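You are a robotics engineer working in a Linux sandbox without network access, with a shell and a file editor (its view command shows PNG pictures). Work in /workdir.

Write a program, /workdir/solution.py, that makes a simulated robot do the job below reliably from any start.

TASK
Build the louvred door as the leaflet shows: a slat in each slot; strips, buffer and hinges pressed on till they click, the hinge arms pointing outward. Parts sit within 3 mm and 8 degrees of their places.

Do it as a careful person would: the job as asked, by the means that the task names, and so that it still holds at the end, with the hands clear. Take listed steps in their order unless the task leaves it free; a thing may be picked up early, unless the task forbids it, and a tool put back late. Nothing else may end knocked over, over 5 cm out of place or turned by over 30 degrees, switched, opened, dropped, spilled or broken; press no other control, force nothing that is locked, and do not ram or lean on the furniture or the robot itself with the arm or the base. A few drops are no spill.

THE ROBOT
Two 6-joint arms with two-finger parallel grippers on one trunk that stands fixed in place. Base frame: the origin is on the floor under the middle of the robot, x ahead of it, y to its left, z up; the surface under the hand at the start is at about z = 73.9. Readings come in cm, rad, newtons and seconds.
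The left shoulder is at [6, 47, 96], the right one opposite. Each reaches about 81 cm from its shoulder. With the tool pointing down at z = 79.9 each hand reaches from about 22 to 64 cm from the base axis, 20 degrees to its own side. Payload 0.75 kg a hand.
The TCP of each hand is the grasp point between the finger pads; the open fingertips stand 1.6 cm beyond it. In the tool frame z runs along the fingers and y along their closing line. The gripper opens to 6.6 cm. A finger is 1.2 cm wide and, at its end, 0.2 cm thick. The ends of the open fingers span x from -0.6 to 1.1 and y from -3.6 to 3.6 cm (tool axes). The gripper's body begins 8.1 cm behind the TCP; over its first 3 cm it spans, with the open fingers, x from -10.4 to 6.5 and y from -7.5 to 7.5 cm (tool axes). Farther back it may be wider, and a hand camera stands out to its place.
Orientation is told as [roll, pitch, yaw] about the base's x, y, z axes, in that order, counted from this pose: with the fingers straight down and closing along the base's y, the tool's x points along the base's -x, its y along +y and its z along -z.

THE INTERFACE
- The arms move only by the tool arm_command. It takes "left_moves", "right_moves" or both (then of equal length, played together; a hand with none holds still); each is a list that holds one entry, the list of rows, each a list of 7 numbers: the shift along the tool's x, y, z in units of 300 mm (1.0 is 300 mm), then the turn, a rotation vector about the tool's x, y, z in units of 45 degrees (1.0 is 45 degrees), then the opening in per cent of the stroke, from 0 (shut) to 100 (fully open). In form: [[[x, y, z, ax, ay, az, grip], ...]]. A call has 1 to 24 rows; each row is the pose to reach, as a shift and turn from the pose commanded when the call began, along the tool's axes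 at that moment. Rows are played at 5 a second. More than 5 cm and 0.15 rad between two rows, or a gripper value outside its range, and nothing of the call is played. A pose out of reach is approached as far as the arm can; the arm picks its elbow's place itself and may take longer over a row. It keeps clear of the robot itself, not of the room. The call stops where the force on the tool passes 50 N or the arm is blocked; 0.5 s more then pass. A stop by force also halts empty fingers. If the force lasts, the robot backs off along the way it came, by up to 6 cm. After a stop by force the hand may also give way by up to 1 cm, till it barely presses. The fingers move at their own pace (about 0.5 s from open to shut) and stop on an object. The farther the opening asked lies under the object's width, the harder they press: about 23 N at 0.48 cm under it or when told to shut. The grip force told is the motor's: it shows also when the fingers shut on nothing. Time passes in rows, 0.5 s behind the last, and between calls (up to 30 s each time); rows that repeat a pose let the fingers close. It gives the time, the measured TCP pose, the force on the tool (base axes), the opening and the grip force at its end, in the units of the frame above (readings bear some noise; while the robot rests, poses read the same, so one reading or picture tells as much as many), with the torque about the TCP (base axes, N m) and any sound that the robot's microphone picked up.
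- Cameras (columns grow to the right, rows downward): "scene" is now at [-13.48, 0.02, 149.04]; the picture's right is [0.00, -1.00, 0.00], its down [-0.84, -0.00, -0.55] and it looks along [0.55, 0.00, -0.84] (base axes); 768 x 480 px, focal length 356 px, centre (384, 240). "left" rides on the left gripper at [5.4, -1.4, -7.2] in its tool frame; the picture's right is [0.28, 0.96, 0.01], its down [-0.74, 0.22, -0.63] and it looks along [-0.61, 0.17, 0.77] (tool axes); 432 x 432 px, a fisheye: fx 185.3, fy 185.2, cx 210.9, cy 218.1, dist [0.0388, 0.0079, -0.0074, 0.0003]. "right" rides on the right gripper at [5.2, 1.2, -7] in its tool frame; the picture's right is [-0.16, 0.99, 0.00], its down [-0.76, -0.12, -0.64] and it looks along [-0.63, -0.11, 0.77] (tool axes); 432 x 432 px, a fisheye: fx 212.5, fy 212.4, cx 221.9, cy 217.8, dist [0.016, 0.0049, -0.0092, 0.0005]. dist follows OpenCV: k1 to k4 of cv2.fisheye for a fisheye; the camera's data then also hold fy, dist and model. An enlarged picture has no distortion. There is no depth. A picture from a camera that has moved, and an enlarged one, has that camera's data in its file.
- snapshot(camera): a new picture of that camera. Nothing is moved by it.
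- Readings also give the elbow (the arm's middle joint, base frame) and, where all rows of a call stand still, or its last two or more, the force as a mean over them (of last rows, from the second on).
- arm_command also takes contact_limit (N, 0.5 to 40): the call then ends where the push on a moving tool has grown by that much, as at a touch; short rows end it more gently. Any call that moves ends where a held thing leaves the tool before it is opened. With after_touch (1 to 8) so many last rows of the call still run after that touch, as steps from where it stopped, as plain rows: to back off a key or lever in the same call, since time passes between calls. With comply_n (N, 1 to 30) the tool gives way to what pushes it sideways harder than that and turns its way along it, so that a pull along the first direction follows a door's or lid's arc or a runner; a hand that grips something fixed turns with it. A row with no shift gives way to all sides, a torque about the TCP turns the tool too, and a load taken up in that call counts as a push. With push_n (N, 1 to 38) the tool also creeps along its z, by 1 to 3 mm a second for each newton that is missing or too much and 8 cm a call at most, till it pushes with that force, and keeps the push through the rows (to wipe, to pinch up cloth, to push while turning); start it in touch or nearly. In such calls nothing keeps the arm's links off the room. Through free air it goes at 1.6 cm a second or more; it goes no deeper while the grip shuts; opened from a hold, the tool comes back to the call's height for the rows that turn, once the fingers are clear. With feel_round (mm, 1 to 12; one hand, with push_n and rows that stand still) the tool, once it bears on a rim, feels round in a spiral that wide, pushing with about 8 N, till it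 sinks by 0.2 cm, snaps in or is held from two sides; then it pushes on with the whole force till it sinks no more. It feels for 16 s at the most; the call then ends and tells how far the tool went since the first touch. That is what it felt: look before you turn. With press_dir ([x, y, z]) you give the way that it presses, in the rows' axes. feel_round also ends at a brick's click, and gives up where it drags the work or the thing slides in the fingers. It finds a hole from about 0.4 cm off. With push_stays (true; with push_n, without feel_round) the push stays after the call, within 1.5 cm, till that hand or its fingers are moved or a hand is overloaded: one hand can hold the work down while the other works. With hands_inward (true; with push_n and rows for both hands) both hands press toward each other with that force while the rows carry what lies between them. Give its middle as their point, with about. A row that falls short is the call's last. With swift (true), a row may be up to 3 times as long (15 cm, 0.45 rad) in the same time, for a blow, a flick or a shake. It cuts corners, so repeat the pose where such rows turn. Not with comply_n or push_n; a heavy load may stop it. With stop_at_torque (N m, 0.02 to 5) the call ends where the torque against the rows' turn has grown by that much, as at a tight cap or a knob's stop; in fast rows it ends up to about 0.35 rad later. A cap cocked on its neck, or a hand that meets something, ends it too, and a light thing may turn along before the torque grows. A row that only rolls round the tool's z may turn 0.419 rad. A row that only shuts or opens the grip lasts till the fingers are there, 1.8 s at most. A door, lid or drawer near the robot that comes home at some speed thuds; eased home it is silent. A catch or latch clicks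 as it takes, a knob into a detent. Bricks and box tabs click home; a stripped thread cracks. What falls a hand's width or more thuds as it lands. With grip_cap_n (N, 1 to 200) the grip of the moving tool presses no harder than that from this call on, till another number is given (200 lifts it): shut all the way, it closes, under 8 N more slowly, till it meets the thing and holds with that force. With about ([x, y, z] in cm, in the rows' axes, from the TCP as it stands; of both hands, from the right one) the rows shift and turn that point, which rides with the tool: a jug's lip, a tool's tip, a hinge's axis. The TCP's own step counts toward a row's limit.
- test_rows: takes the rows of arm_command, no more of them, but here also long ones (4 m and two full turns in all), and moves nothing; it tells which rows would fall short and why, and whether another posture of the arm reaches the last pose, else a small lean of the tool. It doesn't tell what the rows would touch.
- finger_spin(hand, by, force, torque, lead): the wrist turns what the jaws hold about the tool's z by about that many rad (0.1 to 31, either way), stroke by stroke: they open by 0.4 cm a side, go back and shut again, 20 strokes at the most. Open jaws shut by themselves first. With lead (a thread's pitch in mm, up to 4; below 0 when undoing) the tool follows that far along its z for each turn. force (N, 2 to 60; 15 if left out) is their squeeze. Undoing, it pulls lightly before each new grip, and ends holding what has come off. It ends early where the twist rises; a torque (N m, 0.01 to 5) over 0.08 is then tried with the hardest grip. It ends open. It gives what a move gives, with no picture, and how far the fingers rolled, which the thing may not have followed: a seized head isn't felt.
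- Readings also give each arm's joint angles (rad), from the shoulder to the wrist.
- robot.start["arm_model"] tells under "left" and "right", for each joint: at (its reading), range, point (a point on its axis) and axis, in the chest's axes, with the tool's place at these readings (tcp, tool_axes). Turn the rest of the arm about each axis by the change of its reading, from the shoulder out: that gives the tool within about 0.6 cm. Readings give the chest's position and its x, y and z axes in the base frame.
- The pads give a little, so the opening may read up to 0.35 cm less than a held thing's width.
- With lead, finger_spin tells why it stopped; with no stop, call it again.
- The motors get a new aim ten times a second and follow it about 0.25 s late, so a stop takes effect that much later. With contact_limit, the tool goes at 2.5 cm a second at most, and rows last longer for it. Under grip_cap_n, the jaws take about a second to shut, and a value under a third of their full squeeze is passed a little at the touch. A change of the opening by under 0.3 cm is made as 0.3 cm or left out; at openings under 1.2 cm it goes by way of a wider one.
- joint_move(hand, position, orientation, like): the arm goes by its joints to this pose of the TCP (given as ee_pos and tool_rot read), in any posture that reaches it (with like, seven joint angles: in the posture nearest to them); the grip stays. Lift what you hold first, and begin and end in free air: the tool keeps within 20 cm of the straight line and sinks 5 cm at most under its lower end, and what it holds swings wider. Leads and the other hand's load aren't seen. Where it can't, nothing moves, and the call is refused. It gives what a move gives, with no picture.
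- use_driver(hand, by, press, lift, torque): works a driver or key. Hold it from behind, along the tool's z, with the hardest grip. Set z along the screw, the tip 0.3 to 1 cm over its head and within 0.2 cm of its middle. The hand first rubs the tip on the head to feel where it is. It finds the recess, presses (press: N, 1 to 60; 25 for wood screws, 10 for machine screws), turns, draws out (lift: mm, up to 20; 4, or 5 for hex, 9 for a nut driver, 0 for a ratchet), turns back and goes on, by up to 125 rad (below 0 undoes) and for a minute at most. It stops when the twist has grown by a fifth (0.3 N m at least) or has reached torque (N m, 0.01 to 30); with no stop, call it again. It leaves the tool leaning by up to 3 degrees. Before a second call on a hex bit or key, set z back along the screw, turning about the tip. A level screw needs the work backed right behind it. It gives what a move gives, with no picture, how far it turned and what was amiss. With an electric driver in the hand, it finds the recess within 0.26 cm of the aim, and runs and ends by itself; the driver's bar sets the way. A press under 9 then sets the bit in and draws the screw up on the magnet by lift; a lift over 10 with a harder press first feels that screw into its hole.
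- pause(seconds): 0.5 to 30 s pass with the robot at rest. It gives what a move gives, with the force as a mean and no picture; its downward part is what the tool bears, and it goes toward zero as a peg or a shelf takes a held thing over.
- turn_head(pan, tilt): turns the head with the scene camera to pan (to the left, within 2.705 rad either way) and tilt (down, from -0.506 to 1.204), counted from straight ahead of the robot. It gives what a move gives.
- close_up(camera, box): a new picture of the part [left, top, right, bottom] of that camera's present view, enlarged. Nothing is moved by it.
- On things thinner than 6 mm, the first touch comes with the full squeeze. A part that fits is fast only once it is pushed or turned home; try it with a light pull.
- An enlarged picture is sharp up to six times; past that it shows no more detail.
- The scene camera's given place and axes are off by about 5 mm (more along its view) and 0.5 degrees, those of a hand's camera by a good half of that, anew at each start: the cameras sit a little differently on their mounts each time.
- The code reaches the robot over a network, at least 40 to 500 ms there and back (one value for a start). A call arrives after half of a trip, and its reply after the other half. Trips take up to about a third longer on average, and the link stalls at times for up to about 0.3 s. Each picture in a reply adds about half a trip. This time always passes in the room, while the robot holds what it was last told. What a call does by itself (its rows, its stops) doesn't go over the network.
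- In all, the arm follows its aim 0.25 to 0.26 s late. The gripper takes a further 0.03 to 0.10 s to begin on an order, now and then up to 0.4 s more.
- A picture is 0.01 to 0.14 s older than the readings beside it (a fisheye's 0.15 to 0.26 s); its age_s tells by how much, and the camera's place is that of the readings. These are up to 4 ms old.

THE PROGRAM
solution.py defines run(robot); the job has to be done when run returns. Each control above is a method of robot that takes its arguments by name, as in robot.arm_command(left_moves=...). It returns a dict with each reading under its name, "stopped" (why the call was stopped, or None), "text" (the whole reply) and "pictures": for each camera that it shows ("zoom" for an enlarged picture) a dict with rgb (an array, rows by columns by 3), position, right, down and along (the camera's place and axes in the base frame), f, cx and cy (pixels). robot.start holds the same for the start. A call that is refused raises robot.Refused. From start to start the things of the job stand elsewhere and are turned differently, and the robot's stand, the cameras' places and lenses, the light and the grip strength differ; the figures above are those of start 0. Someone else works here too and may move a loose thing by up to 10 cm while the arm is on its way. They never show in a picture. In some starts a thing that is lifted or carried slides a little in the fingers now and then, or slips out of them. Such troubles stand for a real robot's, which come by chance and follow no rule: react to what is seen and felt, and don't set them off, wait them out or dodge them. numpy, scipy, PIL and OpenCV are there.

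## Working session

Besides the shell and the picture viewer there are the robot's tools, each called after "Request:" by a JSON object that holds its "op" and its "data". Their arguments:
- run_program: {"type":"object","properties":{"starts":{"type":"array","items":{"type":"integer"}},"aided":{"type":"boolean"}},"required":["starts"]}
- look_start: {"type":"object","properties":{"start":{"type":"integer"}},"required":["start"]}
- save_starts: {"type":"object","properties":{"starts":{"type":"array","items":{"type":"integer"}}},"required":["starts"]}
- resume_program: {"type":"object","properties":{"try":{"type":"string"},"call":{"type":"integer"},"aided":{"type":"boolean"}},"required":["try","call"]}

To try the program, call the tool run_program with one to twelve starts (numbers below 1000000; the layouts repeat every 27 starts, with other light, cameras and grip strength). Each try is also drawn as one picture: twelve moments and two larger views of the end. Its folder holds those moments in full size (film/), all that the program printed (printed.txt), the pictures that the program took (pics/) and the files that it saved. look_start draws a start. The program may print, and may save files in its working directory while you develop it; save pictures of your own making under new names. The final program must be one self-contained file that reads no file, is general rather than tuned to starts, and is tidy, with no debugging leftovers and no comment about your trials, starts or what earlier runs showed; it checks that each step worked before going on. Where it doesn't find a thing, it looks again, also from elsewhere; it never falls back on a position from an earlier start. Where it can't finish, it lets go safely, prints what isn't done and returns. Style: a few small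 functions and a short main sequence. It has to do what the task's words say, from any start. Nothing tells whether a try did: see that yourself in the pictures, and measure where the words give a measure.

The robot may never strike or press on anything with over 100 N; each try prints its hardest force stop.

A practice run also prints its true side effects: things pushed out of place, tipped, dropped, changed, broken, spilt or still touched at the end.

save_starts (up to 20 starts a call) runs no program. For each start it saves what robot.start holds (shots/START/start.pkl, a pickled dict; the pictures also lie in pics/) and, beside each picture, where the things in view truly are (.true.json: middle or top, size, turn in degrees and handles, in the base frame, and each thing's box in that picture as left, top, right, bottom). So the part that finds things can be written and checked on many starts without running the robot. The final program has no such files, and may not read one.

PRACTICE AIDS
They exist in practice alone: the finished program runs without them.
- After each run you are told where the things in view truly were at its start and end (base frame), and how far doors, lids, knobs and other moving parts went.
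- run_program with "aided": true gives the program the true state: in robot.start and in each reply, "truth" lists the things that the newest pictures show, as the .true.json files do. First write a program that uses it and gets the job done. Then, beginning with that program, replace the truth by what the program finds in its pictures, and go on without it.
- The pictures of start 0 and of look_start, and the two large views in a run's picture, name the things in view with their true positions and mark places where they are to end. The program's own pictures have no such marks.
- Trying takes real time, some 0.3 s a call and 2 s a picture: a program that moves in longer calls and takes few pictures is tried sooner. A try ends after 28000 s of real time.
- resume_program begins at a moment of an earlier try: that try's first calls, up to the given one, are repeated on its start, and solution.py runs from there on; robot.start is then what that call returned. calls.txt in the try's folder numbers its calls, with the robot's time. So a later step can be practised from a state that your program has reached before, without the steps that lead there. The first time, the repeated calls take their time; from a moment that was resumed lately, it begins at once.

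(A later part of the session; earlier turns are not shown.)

```bash
cd /workdir && cat src/g_find.py
```

```text
# ---------------------------------------------------------------- finding things

# A thing's paint, how long its straight edges show, how it may rest (its direction that points down, and its height
# over the bench), and the least likeness at which it counts as found.
Look = collections.namedtuple("Look", "paint lengths rests least")
HINGE_DOWNS = [-Z, (0, 0.62, -0.78), (0.3, 0.57, -0.77), (-0.3, 0.57, -0.77), (0.86, 0, 0.5), (-0.86, 0, 0.5), Z, (0, -1, 0.2)]
LOOKS = {
    "frame": Look("white", (8, 40), [(-Z, 0)], 0.52),
    "holder": Look("wood", (5, 31), [(-Z, 0), (X, 0)], 0.66),
    "racked slat": Look("lit blue", (4, 22), [(-Z, 0.8)], 0.62),
    "slat": Look("blue", (4, 20), [(X, 0)], 0.5),
    "strip": Look("white", (6, 36), [(-Z, 0), (X, 0), (Z, 0)], 0.58),
    "hinge": Look("steel", (1.2, 7), [(down, 0) for down in HINGE_DOWNS] + [(-Z, 0.55)], 0.5),
    "buffer": Look("grey", (0.5, 3.2), [(X, 0)], 0.33),
}
FOUND_PLAY = np.array([0.4, 0.4, 0.1, 0.03, 0.03, 0.06])
CLOSE_PLAY = np.array([0.4, 0.4, 0.3, 0.09, 0.09, 0.06])


def surface(samples, depth=0.0):
    """The places of edge samples on the rounded surface, or that deep under it."""
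    return samples[:, :3] + (samples[:, 12:13] - depth) * unit(samples[:, 6:9] + samples[:, 9:12])


def spots(shape, paint):
    """Points just inside a shape, where its paint shows."""
    rims = shape.samples[size(shape.samples[:, 6:9] - shape.samples[:, 9:12]) > 0.1]
    if paint == "lit blue":
        rims = rims[rims[:, 2] > rims[:, 2].max() - 0.05]
    return surface(rims[np.linspace(0, len(rims) - 1, 24).astype(int)], 0.25)


def guesses(view, shape, down, level, segments):
    """Poses of a shape resting at a level, such that one of its long edges runs along one of the segments."""
    R = Rotation.align_vectors(-Z, down)[0].as_matrix()
    P, along = surface(shape.samples) @ R.T, shape.samples[:, 3:6] @ R.T
    _, line, count = np.unique(np.c_[np.cross(P, along), along].round(2), axis=0, return_inverse=True, return_counts=True)
    usable = np.flatnonzero((count[line] > 0.6 * count.max()) & (np.abs(along[:, 2]) < 0.8))
    i, j = (index.ravel() for index in np.meshgrid(np.arange(len(segments)), usable[::len(usable) // 250 + 1]))
    points = view.ground(segments.mean(1)[i], level + P[j, 2] - np.min(shape.skin @ R[2]))
    plane = np.cross(*view.rays(segments).swapaxes(0, 1))[i]
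    heading = np.arctan2(plane[:, 1], plane[:, 0]) - np.arctan2(along[j, 1], along[j, 0])
    swing = np.arccos(np.clip(-plane[:, 2] * along[j, 2] / size(plane[:, :2]) / size(along[j, :2]), -1, 1))
    j, points = np.r_[j, j], np.r_[points, points]
    poses = np.tile(np.eye(4), (len(j), 1, 1))
    poses[:, :3, :3] = Rotation.from_rotvec(np.outer(np.r_[heading + swing, heading - swing], Z)).as_matrix() @ R
    poses[:, :3, 3] = points - np.einsum("nij,nj->ni", poses[:, :3, :3], surface(shape.samples)[j])
    sight = np.einsum("nij,ni->nj", poses[:, :3, :3], view.eye[:3, 3] - points)
    return poses[np.sum(sight * shape.samples[j, 6:9], 1) * np.sum(sight * shape.samples[j, 9:12], 1) < 0]


def painted(view, shape, paint, poses, unseen, trust=0.0):
    """How well the colours suit a shape at each of these poses; unseen(points) tells which points don't count."""
    T = inv(view.eye) @ poses
    points = apply(T, spots(shape, paint))
    seen = ~unseen(points.reshape(-1, 3)).reshape(points.shape[:2]) + 1e-6
    share = np.average(view.at(view.paints[paint], view.project(points)), 1, seen)
    share = trust + (share - trust) * (3 * seen.mean(1)).clip(0, 1)
    if not len(shape.dots):
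        return share
    tone = np.average(view.at(view.tone, view.project(points)).mean(2), 1, seen)
    dots = apply(T, shape.dots)
    black = ((tone[:, None] - view.at(view.tone, view.project(dots)).mean(2)) / 0.2).clip(0, 1)
    black[unseen(dots.reshape(-1, 3)).reshape(black.shape)] = 0.7
    facing = (4 * -np.sum(T[:, :3, 2] * unit(T[:, :3, 3]), 1) + 4 * (paint == "grey")).clip(0, 1)
    return share * (0.9 + facing * (0.5 * black.mean(1) - 0.4))


def edged(view, paint, uv, normals, rim, tolerance):
    """How well the picture bears out each edge sample; beyond an outline the paint should end, except on the door."""
    beyond = rim * view.at(view.paints[paint], uv + 4 * normals) * ~view.at(view.door, uv + 4 * normals)
    return (1 - (0.2 if paint in ("steel", "wood") else 0.6) * beyond) / (1 + (view.edge_distance(uv, normals) / tolerance) ** 2)


def outlined(view, shape, paint, poses, covered):
    """How well the edges suit a shape at each of these poses; covered ones count a little against it."""
    samples = shape.samples[RANDOM.permutation(len(shape.samples))[:160]]
    T = inv(view.eye) @ poses
    f1, f2 = (inv(T)[:, :3, 3] @ n.T - np.sum(n * samples[:, :3], 1) for n in (samples[:, 6:9], samples[:, 9:12]))
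    i, j = np.nonzero((f1 * f2 < 0) | ((f1 > 0) & (samples[:, 13] > 0)))
    uv, ahead, inside = (view.project(np.einsum("nij,nj->ni", T[i, :3, :3], P[j]) + T[i, :3, 3])
                         for P in (surface(samples), surface(samples) + 0.01 * samples[:, 3:6], surface(samples, 0.1)))
    normals = unit(ahead - uv)[:, ::-1] * [1, -1]
    normals[np.sum(normals * (inside - uv), 1) > 0] *= -1
    borne = edged(view, paint, uv, normals, f1[i, j] * f2[i, j] < 0, 2.5)
    seen = ~view.at(covered, uv) & view.shows(uv)
    return np.bincount(i, borne * seen, len(T)) / (np.bincount(i, 0.4 + 0.6 * seen, len(T)) + 1)


def rating(view, shape, paint, poses, covered, most=6000):
    """Colours and edges together; only the poses with the best colours are rated."""
    colours = painted(view, shape, paint, poses, lambda P: view.at(covered, view.project(P)))
    good, scores = np.argsort(-colours)[:min(most, np.sum(colours > 0.3))], np.zeros(len(poses))
    scores[good] = colours[good] * outlined(view, shape, paint, poses[good], covered)
    return scores


def breed(kind, views, poses, vary):
    """The pose of a part that suits the views best, bred from these; vary(poses, k) gives changed ones."""
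    masks, paint = [view.covered(view.bodies) for view in views], LOOKS[kind.name].paint
    for k in np.geomspace(1, 0.1, 8):
        scores = sum(rating(view, kind.shape, paint, poses, mask, 1500) for view, mask in zip(views, masks))
        best = poses[np.argsort(-scores)[:30]]
        poses = np.r_[best, vary(best.repeat(10, 0), k)]
    return best[0]


def evidence(cell, thing, view):
    """How well a view's colours suit a thing where it is taken to be, how well each edge sample does, and how many are hidden."""
    others = scene_of(other for other in cell.things() if other is not thing) + view.bodies
    unseen = functools.partial(hidden, scene=[(shape, inv(view.eye) @ T) for shape, T in others])
    paint, T = LOOKS[thing.name].paint, inv(view.eye) @ thing.pose
    P, along, rim = view.edges(thing.shape, T)
    seen = ~unseen(apply(T, P))
    colours = painted(view, thing.shape, paint, thing.pose[None], lambda P: unseen(P) | ~view.shows(view.project(P)), 0.6)
    return colours[0], edged(view, paint, *view.place(T, P[seen], along[seen]), rim[seen], 2.0), np.sum(~seen)


def likeness(cell, thing, views):
    """All that in one figure (0 to 1); what is hidden counts a little against the thing."""
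    found = [evidence(cell, thing, view) for view in views]
    expected = 3 + sum(len(edges) + 0.2 * unseen / len(views) for _, edges, unseen in found)
    return sum(colours * edges.sum() for colours, edges, _ in found) / expected


def proposals(cell, view, name, shape, rests, known, area):
    """Rated poses of a thing in an area of a view, away from the known things."""
    paint, (shortest, longest), _, _ = LOOKS[name]
    covered, ends = view.covered(scene_of(known)), view.ground(view.segments, cell.table + 1.5)
    middles, lengths = ends.mean(1)[:, :2], size(ends[:, 0] - ends[:, 1])
    keep = (lengths > shortest) & (lengths < longest) & np.all(middles.clip(*area) == middles, 1)
    keep &= ~view.at(covered, view.segments.mean(1))
    keep &= ~hidden(apply(inv(view.eye), ends.mean(1)), [(body, inv(view.eye) @ T) for body, T in view.bodies])
    poses, scores = np.zeros((0, 4, 4)), np.zeros(0)
    for down, level in rests * bool(keep.any()):
        more = guesses(view, shape, down, cell.table + level, view.segments[keep])
        rated = rating(view, shape, paint, more, covered, min(6000, 48000 // len(rests)))
        poses, scores = np.r_[poses, more[rated > 0.1]], np.r_[scores, rated[rated > 0.1]]
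    return poses, scores


def candidates(cell, view, name, shape, count, known, area=WORK_AREA):
    """The likeliest of them for a thing that rests on the bench, each unlike the others."""
    poses, scores = proposals(cell, view, name, shape, LOOKS[name].rests, known, area)
    points, best = apply(poses, shape.skin.mean(0)[None])[:, 0], []
    while len(best) < count and np.any(scores > 0.1):
        i = np.argmax(scores)
        best.append(Thing(name, shape, poses[i]))
        apart = size(points - points[i])
        axes = np.sum(poses[:, :3, :3] * poses[i, :3, :3], 1)
        alike = axes[:, 2] > 0.9 if name == "buffer" else (axes if name in ("hinge", "frame") else np.abs(axes)).min(1) > 0.97
        scores = scores * np.where(apart < 2.5, np.where(alike & (apart < 0.15 * LOOKS[name].lengths[1]), 0, 0.9), 1)
    return best


def unobstructed(cell, shape, poses):
    """At which poses a shape is not sunk in the door, another part or the backdrop."""
    points = apply(poses, spots(shape, None))[:, :, None]
    solids = [thing for thing in cell.things() if thing.name not in ("rack", "holder")]
    return np.any([clearance(thing.bulk, apply(inv(thing.pose), points)) < 0 for thing in solids], 0).mean(1) < 0.3


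def sift(cell, things, views, count, play):
    """Fits each of the things to the views and gives up to count that are borne out, the best first."""
    rated, found = [], []
    for thing in things:
        thing.place = thing.nudged(untwist(cell.fit({thing: play}, views, live=False).refine().x))
        rated.append((likeness(cell, thing, views) * unobstructed(cell, thing.shape, thing.pose[None])[0], thing))
    for score, thing in sorted(rated, key=lambda pair: -pair[0]):
        uv = views[0].pixels(apply(thing.pose, spots(thing.shape, LOOKS[thing.name].paint)))
        near = [other for other in found if gap(other.bulk, thing.bulk, inv(other.pose) @ thing.pose) < 1.5]
        if score > LOOKS[thing.name].least and views[0].at(views[0].covered(scene_of(near)), uv).mean() < 0.4:
            found.append(thing)
    log("find", things and things[0].name, count, [("*" if t in found else "") + "%d" % (100 * s) for s, t in sorted(rated, key=lambda p: -p[0])[:count + 3]], *[t.pose[:3, 3].round(1) for t in found[:3]])
    return found[:count]


def find(cell, view, name, shape, count):
    """Up to count more things of a kind that the panorama shows."""
    things = candidates(cell, view, name, shape, count + 10, cell.things())
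    return sift(cell, things, [view], count, FOUND_PLAY)


def tumbled(cell, kind, views, area, lead):
    """Likely poses of a part that may lean on something or lie on top of it."""
    def free(poses):
        poses = poses[cell.room(cell.arms[0], core, poses) > -0.15]
        return poses[unobstructed(cell, kind.shape, poses)]

    def vary(poses, k):
        return free(poses @ scatter(k * np.r_[0.6, 0.6, 0.6, 0.6 / levers], len(poses)))

    core, levers = kind.shape.scaled(0.87), np.array([size(np.cross(kind.shape.skin, axis)).max() for axis in (X, Y, Z)])
    seeds = [vary(backed(np.array([lead] * 9000), np.outer(np.linspace(cell.table - lead[2, 3], 0, 9000), Z)), 3)]
    for view in views:
        rests = [(down + RANDOM.normal(0, tilt, 3) * [1, min(1, 3 / levers[0]), 1], level)
                 for down, _ in LOOKS[kind.name].rests[:4] for tilt in (0, 0.3, 0.6, 1.5, 3)
                 for level in np.array([0, 1.7, FRAME_HEIGHT]) * cell.scale]
        poses, scores = proposals(cell, view, kind.name, kind.shape, rests, [cell.trunk], area)
        seeds.append(free(poses[np.argsort(-scores)[:5000]]))
    return [Thing(kind.name, kind.shape, breed(kind, views, poses, vary)) for poses in seeds if len(poses)]


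def backdrop(cell):
    """The leaflets and the wall, as blocks that begin where the bench is last seen."""
    view, blocks = cell.overview, []
    ways = np.array([turn(Z * a)[:3, 0] for a in np.arange(-48, 48.1, 0.5) * DEG])
    grid = np.r_[view.eye[:2, 3], cell.table] + ways[:, None] * np.arange(125, 50, -0.5)[:, None]
    tones = view.at(view.tone, view.pixels(grid))
    white = np.median(view.at(view.tone, view.pixels(apply(cell.frame.pose, spots(cell.frame.shape, "white")))), 0)
    bench = size(hue(tones - view.bench)) < size(hue(tones - white))
    bench |= view.at(view.covered(scene_of(cell.things()), 1), view.pixels(grid))
    bench[:, -8:] = True
    labels = ndimage.label(ndimage.binary_opening(bench, np.ones((3, 3))))[0]
    feet = ndimage.median_filter(np.argmax(labels == labels[0, -1], 1), 11)
    rim = cv2.approxPolyDP(grid[np.arange(len(grid)), feet, :2].astype(np.float32), 1.5, False)[:, 0]
    rim = np.c_[rim, np.full(len(rim), cell.table)]
    for a, b in zip(rim, rim[1:]):
        away = np.cross(unit(b - a), Z)
        if away @ unit((a + b) / 2 - np.r_[view.eye[:2, 3], cell.table]) > 0.6:
            foot = np.array([a, b, b + 20 * away, a + 20 * away])
            blocks.append(Thing("backdrop", Shape(1).solid(foot, foot + 30 * Z + 7 * away), pose()))
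    return blocks


def find_frame(cell, view):
    """Finds the door frame; the first time, its size too."""
    def fitted(T, scale):
        def place(x):
            return pose(x[:3]) @ T @ turn(Z * x[3])

        fit = Fit([view], lambda x: [[(FRAME, inv(view.eye) @ place(x) @ scaling(scale + x[4]))]],
                  [0.6, 0.6, 0.01, 0.03, 0.001 if cell.frame else 0.02]).search().refine()
        return fit.match(0), place(fit.x), scale + fit.x[4]

    def best():
        return max(fits, key=lambda fit: fit[0], default=(0, pose(), 1))

    fits = [fitted(cell.frame.place, cell.scale)] if cell.frame else []
    for scale in [cell.scale] if cell.frame else np.arange(0.9, 1.13, 0.025):
        fits += [fitted(guess.place, scale) for guess in candidates(cell, view, "frame", FRAME.scaled(scale), 6, [cell.trunk])]
    fits += [fitted(best()[1] @ turn(Z * angle), best()[2]) for angle in (0, np.pi)]
    match, place, scale = best()
    log("frame", sorted({round(float(f[0]), 2) for f in fits})[-6:], scale, twist(place))
    if match < LOOKS["frame"].least:
        raise Failed("the door frame is not to be seen")
    if not cell.frame:
        cell.scale, cell.frame = scale, Thing("frame", FRAME.scaled(scale), place)
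    cell.frame.place = place


def look_over(cell):
    """The panorama, with the arms out of the way."""
    park(cell, *cell.arms)
    cell.overview = cell.scene_view(cell.robot.picture("scene"))
    return cell.panorama()


def missing(cell, kind):
    return kind.count - sum(part.kind is kind for part in cell.parts)


def enlist(cell, kind, parts, doubtful):
    for part in parts:
        part.kind, part.doubtful = kind, doubtful
    cell.parts += parts


def survey(cell):
    """Finds the loose things anew with the scene camera; their old places and the runners-up are kept as leads."""
    view, slat = look_over(cell), cell.kinds["slat"]
    find_frame(cell, view)
    cell.leads = cell.held_by(None) + cell.leads
    rack = [thing for thing in cell.fixtures if thing.name == "rack"]
    cell.parts, cell.fixtures = [part for part in cell.parts if part.holder], []
    racked = find(cell, view, "racked slat", slat.shape, missing(cell, slat))
    enlist(cell, slat, racked, False)
    cell.fixtures += [Thing("rack", RACK_BAY.scaled(cell.scale), part.place) for part in racked]
    cell.fixtures += [bay for bay in rack if all(size((bay.place - part.place)[:3, 3]) > 1.5 for part in racked)]
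    cell.fixtures += backdrop(cell)
    for name, kind in cell.kinds.items():
        if count := missing(cell, kind):
            found = find(cell, view, name, kind.shape, count + 2)
            enlist(cell, kind, found[:count], True)
            cell.leads += found[count:]
    cell.fixtures += find(cell, view, "holder", HOLDER.scaled(cell.scale), 1)
    show_things(cell, view, "survey")


def make_out(cell, kind, views, area, lead, anyhow):
    """The part that these views show in an area, if any: resting on the bench, or lying anyhow."""
    known, things = [thing for thing in cell.things() if thing.name != "holder"], [Thing(kind.name, kind.shape, lead)]
    for view in views:
        view.door = view.covered(scene_of([cell.frame] + cell.held_by(cell.frame)))
        things += candidates(cell, view, kind.name, kind.shape, 10, known, area)
    if anyhow:
        things += tumbled(cell, kind, views, area, lead)
    return sift(cell, things, views, 1, CLOSE_PLAY)


def look_about(cell, kind, point, reach, lead, anyhow):
    """Looks for a part about a point, with the scene camera and with a hand's camera from two sides."""
    park(cell, *cell.arms)
    area = point[:2] + [[-reach], [reach]]
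    views = [cell.zoom(rectangle(*area.T, point[2]))]
    for k in (1, 1.4, 2):
        arm, hands = max(((arm, vantages(cell, arm, point, k * (11 + reach / 2), 0.35 * k)) for arm in cell.arms), key=lambda pair: len(pair[1]))
        if len(hands) > 3:
            break
    ways = unit(apply(hands, arm.mount[None, :3, 3])[:, 0] - point)
    for _ in range(min(2, len(hands))):
        apart = np.min([size(ways - unit(view.eye[:3, 3] - point)) for view in views], 0)
        travel(cell, arm, hands[np.argmax(apart.clip(0, 0.7) + 1.5 * ways[:, 2])])
        views.insert(0, cell.hand_view(arm))
    keep(cell, "about", views, kind.name, area, lead)
    found = make_out(cell, kind, views, area, lead, anyhow)
    enlist(cell, kind, found, False)
    show_things(cell, views, "about", found)
    return found[0] if found else None


def hunt(cell, kind, lead):
    """Looks for a part under the place where one was last seen or suspected, and again if it shows up aside of that."""
    found = look_about(cell, kind, np.r_[lead[:2, 3], cell.table + 1], 16, lead, True)
    if not found or size((found.pose - lead)[:2, 3]) < 4:
        return found
    cell.parts.remove(found)
    return look_about(cell, kind, found.skin.mean(0), size(kind.shape.skin).max() + 4, found.pose, True)


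def known_part(cell, kind):
    """A part of this kind that is in a hand, or whose place is sure or proves right from near by."""
    def rank(part):
        return not part.holder, part.doubtful, size(part.pose[:3, 3] - cell.frame.pose[:3, 3])

    for part in sorted((part for part in cell.held_by(*cell.arms, None) if part.kind is kind), key=rank):
        if not part.doubtful:
            return part
        cell.parts.remove(part)
        if found := look_about(cell, kind, part.skin.mean(0), size(part.shape.skin).max() + 2, part.pose, False):
            return found
    return None


def next_part(cell, kind):
    """A part of this kind; if need be, the leads are followed and then the whole bench is searched."""
    part = known_part(cell, kind)
    if not part:
        survey(cell)
        part = known_part(cell, kind)
    places = [lead.pose for lead in cell.leads if lead.shape is kind.shape]
    places += [shift(x, y) for y in (-24, -48, 0, 24, 48) for x in (42, 62, 22)]
    while places and not part:
        part = hunt(cell, kind, places[0])
        places = [place for place in places if size(place[:2, 3] - places[0][:2, 3]) > 7]
    if not part:
        raise Lost(f"a {kind.name} is nowhere to be seen")
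    return part
```

```bash
cd /workdir && cat lg.sh; ls runs/033_start91 | head -60; grep -n -i "strip\|find" runs/033_start91/log.txt | cut -c1-220 | head -80
```

```text
# lg.sh RUN from to [width]
awk -v a=$2 -v b=$3 '$1>=a && $1<=b' runs/$1/log.txt | grep -v "  truth" | sed -E 's/ +/ /g; s/\b0\.([0-9])/.\1/g; s/\[ /[/g' | cut -c1-${4:-170}
calls.txt
cell132.pkl
cell206.pkl
cell280.pkl
cell355.pkl
cell451.pkl
cell526.pkl
cell58.pkl
cell627.pkl
cell699.pkl
f0058_survey.jpg
f0063_pick.jpg
f0073_lifted.jpg
f0083_meet.jpg
f0094_taken.jpg
f0106_hover.jpg
f0113_hover.jpg
f0124_in.jpg
f0132_seated.jpg
f0138_pick.jpg
f0147_lifted.jpg
f0157_meet.jpg
f0168_taken.jpg
f0179_hover.jpg
f0186_hover.jpg
f0198_in.jpg
f0206_seated.jpg
f0212_pick.jpg
f0221_lifted.jpg
f0232_meet.jpg
f0243_taken.jpg
f0255_hover.jpg
f0262_hover.jpg
f0272_in.jpg
f0280_seated.jpg
f0287_pick.jpg
f0296_lifted.jpg
f0306_meet.jpg
f0317_taken.jpg
f0328_hover.jpg
f0335_hover.jpg
f0347_in.jpg
f0355_seated.jpg
f0361_pick.jpg
f0370_lifted.jpg
f0379_meet.jpg
f0390_taken.jpg
f0401_hover.jpg
f0408_hover.jpg
f0418_in.jpg
f0425_hover.jpg
f0432_hover.jpg
f0443_in.jpg
f0451_seated.jpg
f0457_pick.jpg
f0466_lifted.jpg
f0476_meet.jpg
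f0487_taken.jpg
f0499_hover.jpg
f0506_hover.jpg
20:  58 find racked slat 8 ['*89', '*89', '*88', '*88', '*87', '*87', '*86', '*76', '48', '46', '46'] [34.5 30.8 76.8] [35.2 33.8 76.8] [36.6 39.9 76.8]
21:  58 find strip 4 ['*66', '*62', '43', '39', '38', '37', '37'] [ 47.7 -28.5  74.3] [ 49.5 -23.   74.3]
22:  58 find hinge 4 ['*73', '72', '*66', '48', '38', '38', '37'] [ 64.5 -38.3  76. ] [ 29.5 -23.2  75.5]
23:  58 find buffer 3 ['*34', '33', '32', '31', '26', '25'] [58.4 -3.8 75.2]
24:  58 find holder 1 ['*79', '60', '59', '58'] [ 43.8 -39.5  78. ]
279: 699 ===== strip 8
280: 710 find strip 1 ['52', '51', '50', '35']
281: 718 find strip 1 ['48', '47', '47', '46']
283: 726 find [] 0 []
284: 726 find strip 4 ['*65', '*63', '41', '39', '37', '37', '37'] [ 47.7 -28.5  74.3] [ 49.5 -23.   74.3]
285: 726 find hinge 4 ['*74', '74', '*65', '47', '46', '38', '37'] [ 64.5 -38.3  76. ] [ 29.2 -23.1  76. ]
286: 726 find buffer 3 ['*34', '34', '33', '29', '27', '23'] [58.4 -3.8 75.1]
287: 726 find holder 1 ['*80', '61', '59', '58'] [ 43.8 -39.5  78. ]
288: 734 find strip 1 ['55', '52', '42', '41']
289: 742 find strip 1 ['57', '56', '54', '54']
290: 750 find strip 1 ['55', '53', '53', '52']
291: 761 find strip 1 ['*60', '60', '59', '58'] [ 49.5 -22.9  74.5]
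292: 771 find strip 1 ['50', '50', '50', '50']
293: 779 find strip 1 ['*73', '72', '65', '*65'] [ 49.7 -23.1  74.2] [ 47.7 -28.7  74.4]
294: 787 find strip 1 ['55', '51', '51', '50']
295: 796 find strip 1 ['26', '22', '22', '21']
296: 804 find strip 1 ['1', '0', '0']
297: 812 find strip 1 ['20', '5', '4', '4']
298: 821 find strip 1 ['33', '26', '24', '0']
299: 832 find strip 1 ['33', '32', '27', '27']
300: 841 find strip 1 ['36', '36', '36', '18']
301: 850 find strip 1 ['33', '0', '0', '0']
302: 861 find strip 1 ['26', '23', '21', '16']
303: 870 find strip 1 ['41', '39', '10', '0']
304: 878 find strip 1 ['42', '42', '41', '39']
305: 887 find strip 1 ['34', '19', '16', '13']
306: 895 find strip 1 ['39', '39', '38', '38']
```

```bash
cd /workdir && cat src/b_vision.py
```

```text
# ---------------------------------------------------------------- edge models

NO_EDGES = (None, None, None)


class Shape:
    """Sample points on the edges of a thing, and the convex solids that it fills.

    A sample holds its place, the edge's direction, the normals of the two faces that meet
    there, the radius that the edge is rounded by, and whether it shows inside the outline too.
    Its dots are places that show darker than its paint.
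    """

    def __init__(self, step=0.3, short_step=None):
        self.step, self.short_step, self.samples, self.solids, self.hulls = step, short_step, np.zeros((0, 14)), [], []
        self.skin, self.dots = np.zeros((0, 3)), np.zeros((0, 3))

    def line(self, a, b, n1, n2, radius=0.0, crease=True):
        a, b = np.asarray(a, float), np.asarray(b, float)
        count = max(1, round(size(b - a) / (self.short_step if self.short_step and size(b - a) < 4 else self.step)))
        places = a + np.outer((np.arange(count) + 0.5) / count, b - a)
        rest = np.tile(np.r_[unit(b - a), n1, n2, radius, crease], (count, 1))
        self.samples = np.r_[self.samples, np.c_[places, rest]]

    def outline(self, points, normal=Z):
        """Lines drawn on a face."""
            self.line(a, b, normal, normal)

    def dot(self, x, y, z, radius):
        """A black disc on a top face."""
        self.outline(ring(x, y, z, radius, 14, closed=True))
        self.dots = np.r_[self.dots, [(x, y, z)]]

    def solid(self, foot, top, radius=0.0):
        """The convex solid between two rings; its skin is a sparse set of points along its edges."""
        self.solids.append(np.unique(ConvexHull(np.r_[foot, top]).equations.round(3), axis=0) - [0, 0, 0, radius])
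        middle = (foot + top).mean(0) / 2
        foot, top = (r + radius * np.sign(r - middle) for r in (foot[::len(foot) // 8 + 1], top[::len(top) // 8 + 1]))
        edges = zip(np.r_[foot, foot, top], np.r_[np.roll(foot, 1, 0), top, np.roll(top, 1, 0)])
        self.hulls.append(np.concatenate([np.linspace(a, b, int(size(b - a) / (5 * self.step)) + 1, False) for a, b in edges]))
        self.skin = np.unique(np.r_[self.skin, self.hulls[-1]], axis=0)
        return self

    def prism(self, foot, top, radius=0.0, creases=NO_EDGES):
        """A solid with its edges; creases: for foot, sides and top (None: no edges)."""
        both = np.r_[foot, top]
        self.solid(foot, top, radius)
        up = unit(np.cross(top[1] - top[0], top[2] - top[1]))
        up = up * np.sign(up @ (top[0] - foot[0]))
        sides = unit(np.cross(np.roll(foot, -1, 0) - foot, top - foot))
        sides *= np.sign(np.sum(sides * (foot - both.mean(0)), 1))[:, None]
        for i in range(len(foot)):
            edges = ((foot[i - 1], foot[i], -up), (foot[i], top[i], sides[i]), (top[i - 1], top[i], up))
            for (a, b, normal), crease in zip(edges, creases):
                if crease is not None:
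                    self.line(a, b, normal, sides[i - 1], radius, crease)

    def box(self, xs, ys, zs, radius=0.0, creases=NO_EDGES):
        xs, ys, zs = ((lo + radius, hi - radius) for lo, hi in (xs, ys, zs))
        self.prism(rectangle(xs, ys, zs[0]), rectangle(xs, ys, zs[1]), radius, creases)
        return self

    def scaled(self, k, edges=True):
        s = Shape()
        s.samples = self.samples[:None if edges else 0] * np.r_[k, k, k, np.ones(9), k, 1]
        s.solids = [planes * [1, 1, 1, k] for planes in self.solids]
        s.skin, s.dots, s.hulls = self.skin * k, self.dots * k, [hull * k for hull in self.hulls]
        return s


def rectangle(xs, ys, z):
    return np.array([(xs[0], ys[0], z), (xs[1], ys[0], z), (xs[1], ys[1], z), (xs[0], ys[1], z)], float)


def ring(x, y, z, radius, count=20, closed=False):
    a = np.arange(count + closed) * 2 * np.pi / count
    return np.c_[np.cos(a), np.sin(a), 0 * a] * radius / np.cos(np.pi / count) + [x, y, z]


def hidden(points, scene):
    """Which points (camera frame) lie behind one of the scene's (shape, pose in the camera frame)."""
    out = np.zeros(len(points), bool)
    end = 1 - 0.25 / np.linalg.norm(points, axis=1)
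    for shape, T in scene:
        back = inv(T)
        rays = points @ back[:3, :3].T
        for planes in shape.solids:
            rate = rays @ planes[:, :3].T + 1e-9
            at = -(planes @ back[:, 3] + 0.03) / rate
            enter = np.where(rate < 0, at, 0).max(1)
            out |= (enter > 0) & (enter < np.minimum(np.where(rate > 0, at, 1).min(1), end))
    return out


def clearance(shape, points):
    """How far the nearest of the points (or of each set of them) lies outside a shape."""
    flat = np.c_[points.reshape(-1, 3), np.ones(points.size // 3)].T.astype(np.float32, order="C")
    least = np.min([(planes.astype(np.float32) @ flat).max(0) for planes in shape.solids], 0)
    return least.reshape(points.shape[:-1]).min(-1)


def gap(a, b, T):
    """The room between shapes a and b, where b lies at T (or at each of many T) in a's frame."""
    return np.minimum(clearance(a, apply(T, b.skin)), clearance(b, apply(inv(T), a.skin)))


# ---------------------------------------------------------------- pictures

def white_balance(rgb):
    """Gains that make the palest part of a picture white; what is overexposed doesn't count."""
    pixels = cv2.GaussianBlur(rgb, (0, 0), 0.7).reshape(-1, 3)
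    paleness = pixels.min(1) * (pixels.max(1) < 245)
    white = np.median(pixels[paleness >= np.quantile(paleness, 0.97)], 0)
    return white.max() / white


def hue(tone):
    return tone - tone.mean(-1, keepdims=True)


class View:
    """A picture, its camera's true pose (eye), the arm that it rides on, and the arms' bodies at that time."""

    def __init__(self, picture):
        self.rgb = picture["rgb"]
        self.told = pose(picture["position"], Rotation.from_matrix(
            np.c_[picture["right"], picture["down"], picture["along"]]).as_matrix())
        self.eye, self.arm, self.bodies = self.told, None, []
        self.f = np.array([picture["f"], picture.get("fy", picture["f"])])
        self.centre = np.array([picture["cx"], picture["cy"]]) - 0.5
        self.dist = picture.get("dist")
        self.size = np.array(self.rgb.shape[1::-1])
        self.tone = cv2.GaussianBlur(np.log(self.rgb.astype(np.float32) + 40), (0, 0), 0.8)
        self.door, self._distances = np.zeros(self.size[::-1], bool), None

    def project(self, P):
        if self.dist is None:
            return P[..., :2] / P[..., 2:].clip(1e-3) * self.f + self.centre
        r = np.linalg.norm(P[..., :2], axis=-1, keepdims=True) + 1e-9
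        a = np.arctan2(r, P[..., 2:]).clip(0, 1.4)
        return P[..., :2] / r * a * np.polyval(np.r_[self.dist[::-1], 1], a * a) * self.f + self.centre

    def rays(self, uv):
        """Directions in the base frame."""
        xy = (uv - self.centre) / self.f
        r = size(xy)[..., None] + 1e-9
        angles = np.linspace(0, 1.4, 200)
        a = np.arctan(r) if self.dist is None else np.interp(r, angles * np.polyval(np.r_[self.dist[::-1], 1], angles ** 2), angles)
        return np.concatenate([xy / r * np.sin(a), np.cos(a)], -1) @ self.eye[:3, :3].T

    def ground(self, uv, height):
        """Where the pixels' rays come down to a height."""
        rays = self.rays(uv)
        return self.eye[:3, 3] + rays * ((height - self.eye[2, 3]) / rays[..., 2].clip(None, -0.05))[..., None]

    def pixels(self, points):
        return self.project(apply(inv(self.eye), points))

    def at(self, image, uv):
        ij = np.round(uv).astype(int).clip(0, self.size - 1)
        return image[ij[..., 1], ij[..., 0]]

    def covered(self, scene, spare=3):
        """Which pixels a scene of (shape, pose) covers, with some to spare."""
        mask = np.zeros(self.size[::-1], np.uint8)
        for P in (apply(inv(self.eye) @ T, hull) for shape, T in scene for hull in shape.hulls):
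            P = P[unit(P)[:, 2] > 0.2]
            if len(P):
                cv2.fillConvexPoly(mask, cv2.convexHull(self.project(P).round().astype(np.int32)), 1)
        return cv2.dilate(mask, np.ones((3, 3)), iterations=spare) > 0

    def bench(self):
        """The tone of the bench, which is what shows warmest."""
        tones = self.tone[::4, ::4]
        cool = tones[..., 2] - tones[..., 0]
        return np.median(tones[cool <= np.quantile(cool, 0.3)], 0)

    def paints(self):
        """How well each pixel suits each paint (0 to 1)."""
        def ramp(v, lo, hi):
            return ((v - lo) / (hi - lo)).clip(0, 1)

        cool = self.tone[..., 2] - self.tone[..., 0]
        pale, light = size(hue(self.tone - self.bench)) / size(hue(self.bench)), self.tone[..., 2] - self.bench[2]
        blue = ramp(cool, 0.15, 0.3)
        shade = cv2.dilate(self.tone[..., 2] * (blue > 0.5), np.ones((21, 21))) - self.tone[..., 2]
        warm = size(hue(self.tone)) / size(hue(self.bench)) * (cool < 0)
        return {"blue": blue, "lit blue": blue * ramp(shade, 0.35, 0.15), "white": ramp(pale, 0.22, 0.42) * ramp(light, 0.15, 0.35) * (1 - blue),
                "grey": ramp(pale, 0.55, 0.8) * (1 - blue), "steel": ramp(pale, -0.2, 0.3) * (1 - blue),
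                "wood": ramp(warm, 0.3, 0.5)}

    def segments(self):
        """Straight edges, as pairs of pixels."""
        channels = (110 * (self.tone.mean(2) - 3.6), 128 + 120 * (self.tone[..., 2] - self.tone[..., 0]))
        found = [cv2.createLineSegmentDetector(quant=1.0).detect(c.clip(0, 255).astype(np.uint8))[0] for c in channels]
        return np.concatenate([np.zeros((0, 2, 2))] + [f.reshape(-1, 2, 2) for f in found if f is not None])

    def shows(self, uv, margin=6):
        inside = np.all((uv > margin) & (uv < self.size - 1 - margin), axis=-1)
        if self.dist is None:
            return inside
        return inside & (np.linalg.norm(uv - self.centre, axis=-1) < self.size[0] / 2 - margin)

    def read(self, image, uv):
        uv = uv.astype(np.float32)
        return cv2.remap(image, uv[..., 0], uv[..., 1], cv2.INTER_LINEAR, borderMode=cv2.BORDER_REPLICATE)

    def edge_distance(self, uv, normals):
        """Pixels from each place to the nearest edge that runs about the same way."""
        if self._distances is None:
            gx, gy = (cv2.Sobel(self.tone, cv2.CV_32F, *d) * 125 for d in ((1, 0), (0, 1)))
            edges = cv2.Canny(gx.astype(np.int16), gy.astype(np.int16), 14, 28, L2gradient=True) > 0
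            way = np.arctan2(2 * (gx * gy).sum(2), (gx * gx - gy * gy).sum(2))
            self._distances = np.array([cv2.distanceTransform(
                (~(edges & (np.cos(way - k * np.pi / 4) > 0.72))).astype(np.uint8), cv2.DIST_L2, 3) for k in range(8)])
        way = np.round(np.arctan2(normals[..., 1], normals[..., 0]) * 8 / np.pi).astype(int) % 8
        ij = np.round(uv).astype(int).clip(0, self.size - 1)
        return self._distances[way, ij[..., 1], ij[..., 0]].clip(0, 100)

    def edge_offset(self, uv, normals, reach):
        """Pixels along each normal to the likeliest edge, and how clear that edge is (0 to 1)."""
        steps = np.arange(-np.ceil(reach) - 2, np.ceil(reach) + 3)
        lines = uv[:, None] + steps[:, None] * normals[:, None]
        along = normals[:, None, ::-1] * [1, -1]
        tones = sum(self.read(self.tone, lines + k * along) for k in (-1.5, 0, 1.5)) / 3
        g = np.sqrt(np.mean((tones[:, 2:] - tones[:, :-2]) ** 2, 2)) / 2
        a, b, c = g[:, :-2], g[:, 1:-1], g[:, 2:]
        offsets = steps[2:-2] + (c - a) / (2 * (2 * b - a - c).clip(1e-6))
        clear = ((b > a) & (b >= c)) * ((b - 0.006) / (b + 0.015)).clip(0)
        best = np.arange(len(uv)), np.argmax(clear * np.exp(-(steps[2:-2] / reach) ** 2), 1)
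        return offsets[best].clip(-99, 99), clear[best]

    def edges(self, shape, T, scene=()):
        """The edges seen of a shape at T in the camera frame: places, directions, and which are outline."""
        P, along, n1, n2, radius, crease = np.split(shape.samples, [3, 6, 9, 12, 13], 1)
        eye = unit(inv(T)[:3, 3] - P)
        f1, f2 = np.sum(n1 * eye, 1), np.sum(n2 * eye, 1)
        rim = f1 * f2 < 0
        along = np.where(np.sum(np.cross(eye, along) * (n1 + n2), 1, keepdims=True) < 0, -along, along)
        P = P + radius * unit(np.where(rim[:, None], np.cross(eye, along), n1 + n2))
        seen = rim | ((np.minimum(f1, f2) > 0) & (np.maximum(f1, f2) > 0.15) & (crease[:, 0] > 0))
        seen &= self.shows(self.project(apply(T, P))) & (np.abs(np.sum(along * eye, 1)) < 0.96)
        seen[seen] = ~hidden(apply(T, P[seen]), scene or [(shape, T)])
        return P[seen], along[seen], rim[seen]

    def place(self, T, P, along):
        """Pixels and pixel normals of edge samples."""
        uv = self.project(apply(T, P))
        return uv, unit(self.project(apply(T, P + 0.01 * along)) - uv)[:, ::-1] * [1, -1]


class Fit:
    """Fits numbers x to pictures; they are expected at zero, within sigma or with that covariance.

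    scenes(x) gives for each view a list of (shape, pose in the camera frame).
    """

    def __init__(self, views, scenes, sigma):
        self.views, self.scenes = views, scenes
        self.root = np.diag(sigma) if np.ndim(sigma) == 1 else np.linalg.cholesky(sigma)
        self.z = np.zeros(len(sigma))

    @property
    def x(self):
        return self.root @ self.z

    def linearise(self):
        """For each shape seen: its samples' labels, the view, pixels, normals, and how the pixels move per sigma."""
        nudged = [self.scenes(self.x + 1e-3 * step) for step in self.root.T]
        for i, (view, scene) in enumerate(zip(self.views, self.scenes(self.x))):
            for j, (shape, T) in enumerate(scene):
                P, along, _ = view.edges(shape, T, scene) if len(shape.samples) else ([], [], [])
                if len(P):
                    uv, normals = view.place(T, P, along)
                    moved = view.project(np.array([apply(other[i][j][1], P) for other in nudged]))
                    yield np.outer(np.ones(len(P)), [i, j, 0]) + np.outer(along[:, 1] ** 2 > 0.9, Z), view, uv, normals, (moved - uv) * 1e3

    def search(self, rounds=7, count=1200):
        """A coarse random search that narrows down on the best match."""
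        terms = [(view, uv[::k], normals[::k], slope[:, ::k])
                 for _, view, uv, normals, slope in self.linearise() for k in [len(uv) // 120 + 1]]
        if not terms:
            return self
        slopes = np.concatenate([term[3] for term in terms], 1).reshape(len(self.z), -1)
        ways, gains, _ = np.linalg.svd(slopes, full_matrices=False)
        ways = ways[:, gains > min(8, gains[0] / 2)]
        tries = 1.2 * RANDOM.standard_normal((count, ways.shape[1])) @ ways.T
        for tolerance in np.geomspace(5, 1.5, rounds):
            score = -0.5 * np.sum((tries + self.z) ** 2, 1)
            for view, uv, normals, slope in terms:
                d = view.edge_distance(uv + np.tensordot(tries, slope, 1), normals)
                score += np.sum(1 / (1 + (d / tolerance) ** 2), 1)
            elite = tries[np.argsort(-score)[:count // 20]]
            a, b, c = elite[RANDOM.integers(len(elite), size=(3, count))]
            tries = np.r_[elite, a + (b - c) * RANDOM.uniform(0.1, 0.6, (count, 1))]
        self.z = self.z + elite[0]
        return self

    def refine(self, reaches=(5, 3, 2, 1.5)):
        """Least squares on the nearest edges; then hits tells how well each sample is borne out."""
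        for reach in reaches:
            terms = [(labels, np.einsum("knd,nd->nk", slope, normals), *view.edge_offset(uv, normals, reach))
                     for labels, view, uv, normals, slope in self.linearise()]
            step = np.zeros(len(self.z))
            for tolerance in reach * np.array([1, 0.7, 0.5, 0.35, 0.35]):
                H, g = np.eye(len(step)), -self.z
                for _, J, offset, clear in terms:
                    w = clear / (1 + ((offset - J @ step) / tolerance) ** 2) / (0.5 + tolerance) ** 2
                    H, g = H + (J.T * w) @ J, g + (J.T * w) @ offset
                step = np.linalg.solve(H, g)
            self.z = self.z + step
        self.spread = self.root @ inv(H) @ self.root.T
        self.labels = np.concatenate([np.zeros((0, 3))] + [term[0] for term in terms])
        self.hits = np.concatenate([[]] + [(clear > 0.15) * np.exp(-((offset - J @ step) / 1.2) ** 2)
                                           for _, J, offset, clear in terms])
        self.score = self.hits.sum() - self.z @ self.z
        return self

    def match(self, index):
        """The share of a shape's visible edges that the pictures bear out."""
        hits = self.hits[self.labels[:, 1] == index]
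        return hits.sum() / (len(hits) + 3)

    def worst_match(self, index):
        """The same for the view, or the direction (lengthwise or not), that bears it out least."""
        views, shapes, lengthwise = self.labels.T
        groups = [views == i for i in range(len(self.views))] + [lengthwise == i for i in (0, 1)]
        return min((hits.sum() + 7) / (len(hits) + 10) for hits in (self.hits[group & (shapes == index)] for group in groups))
```

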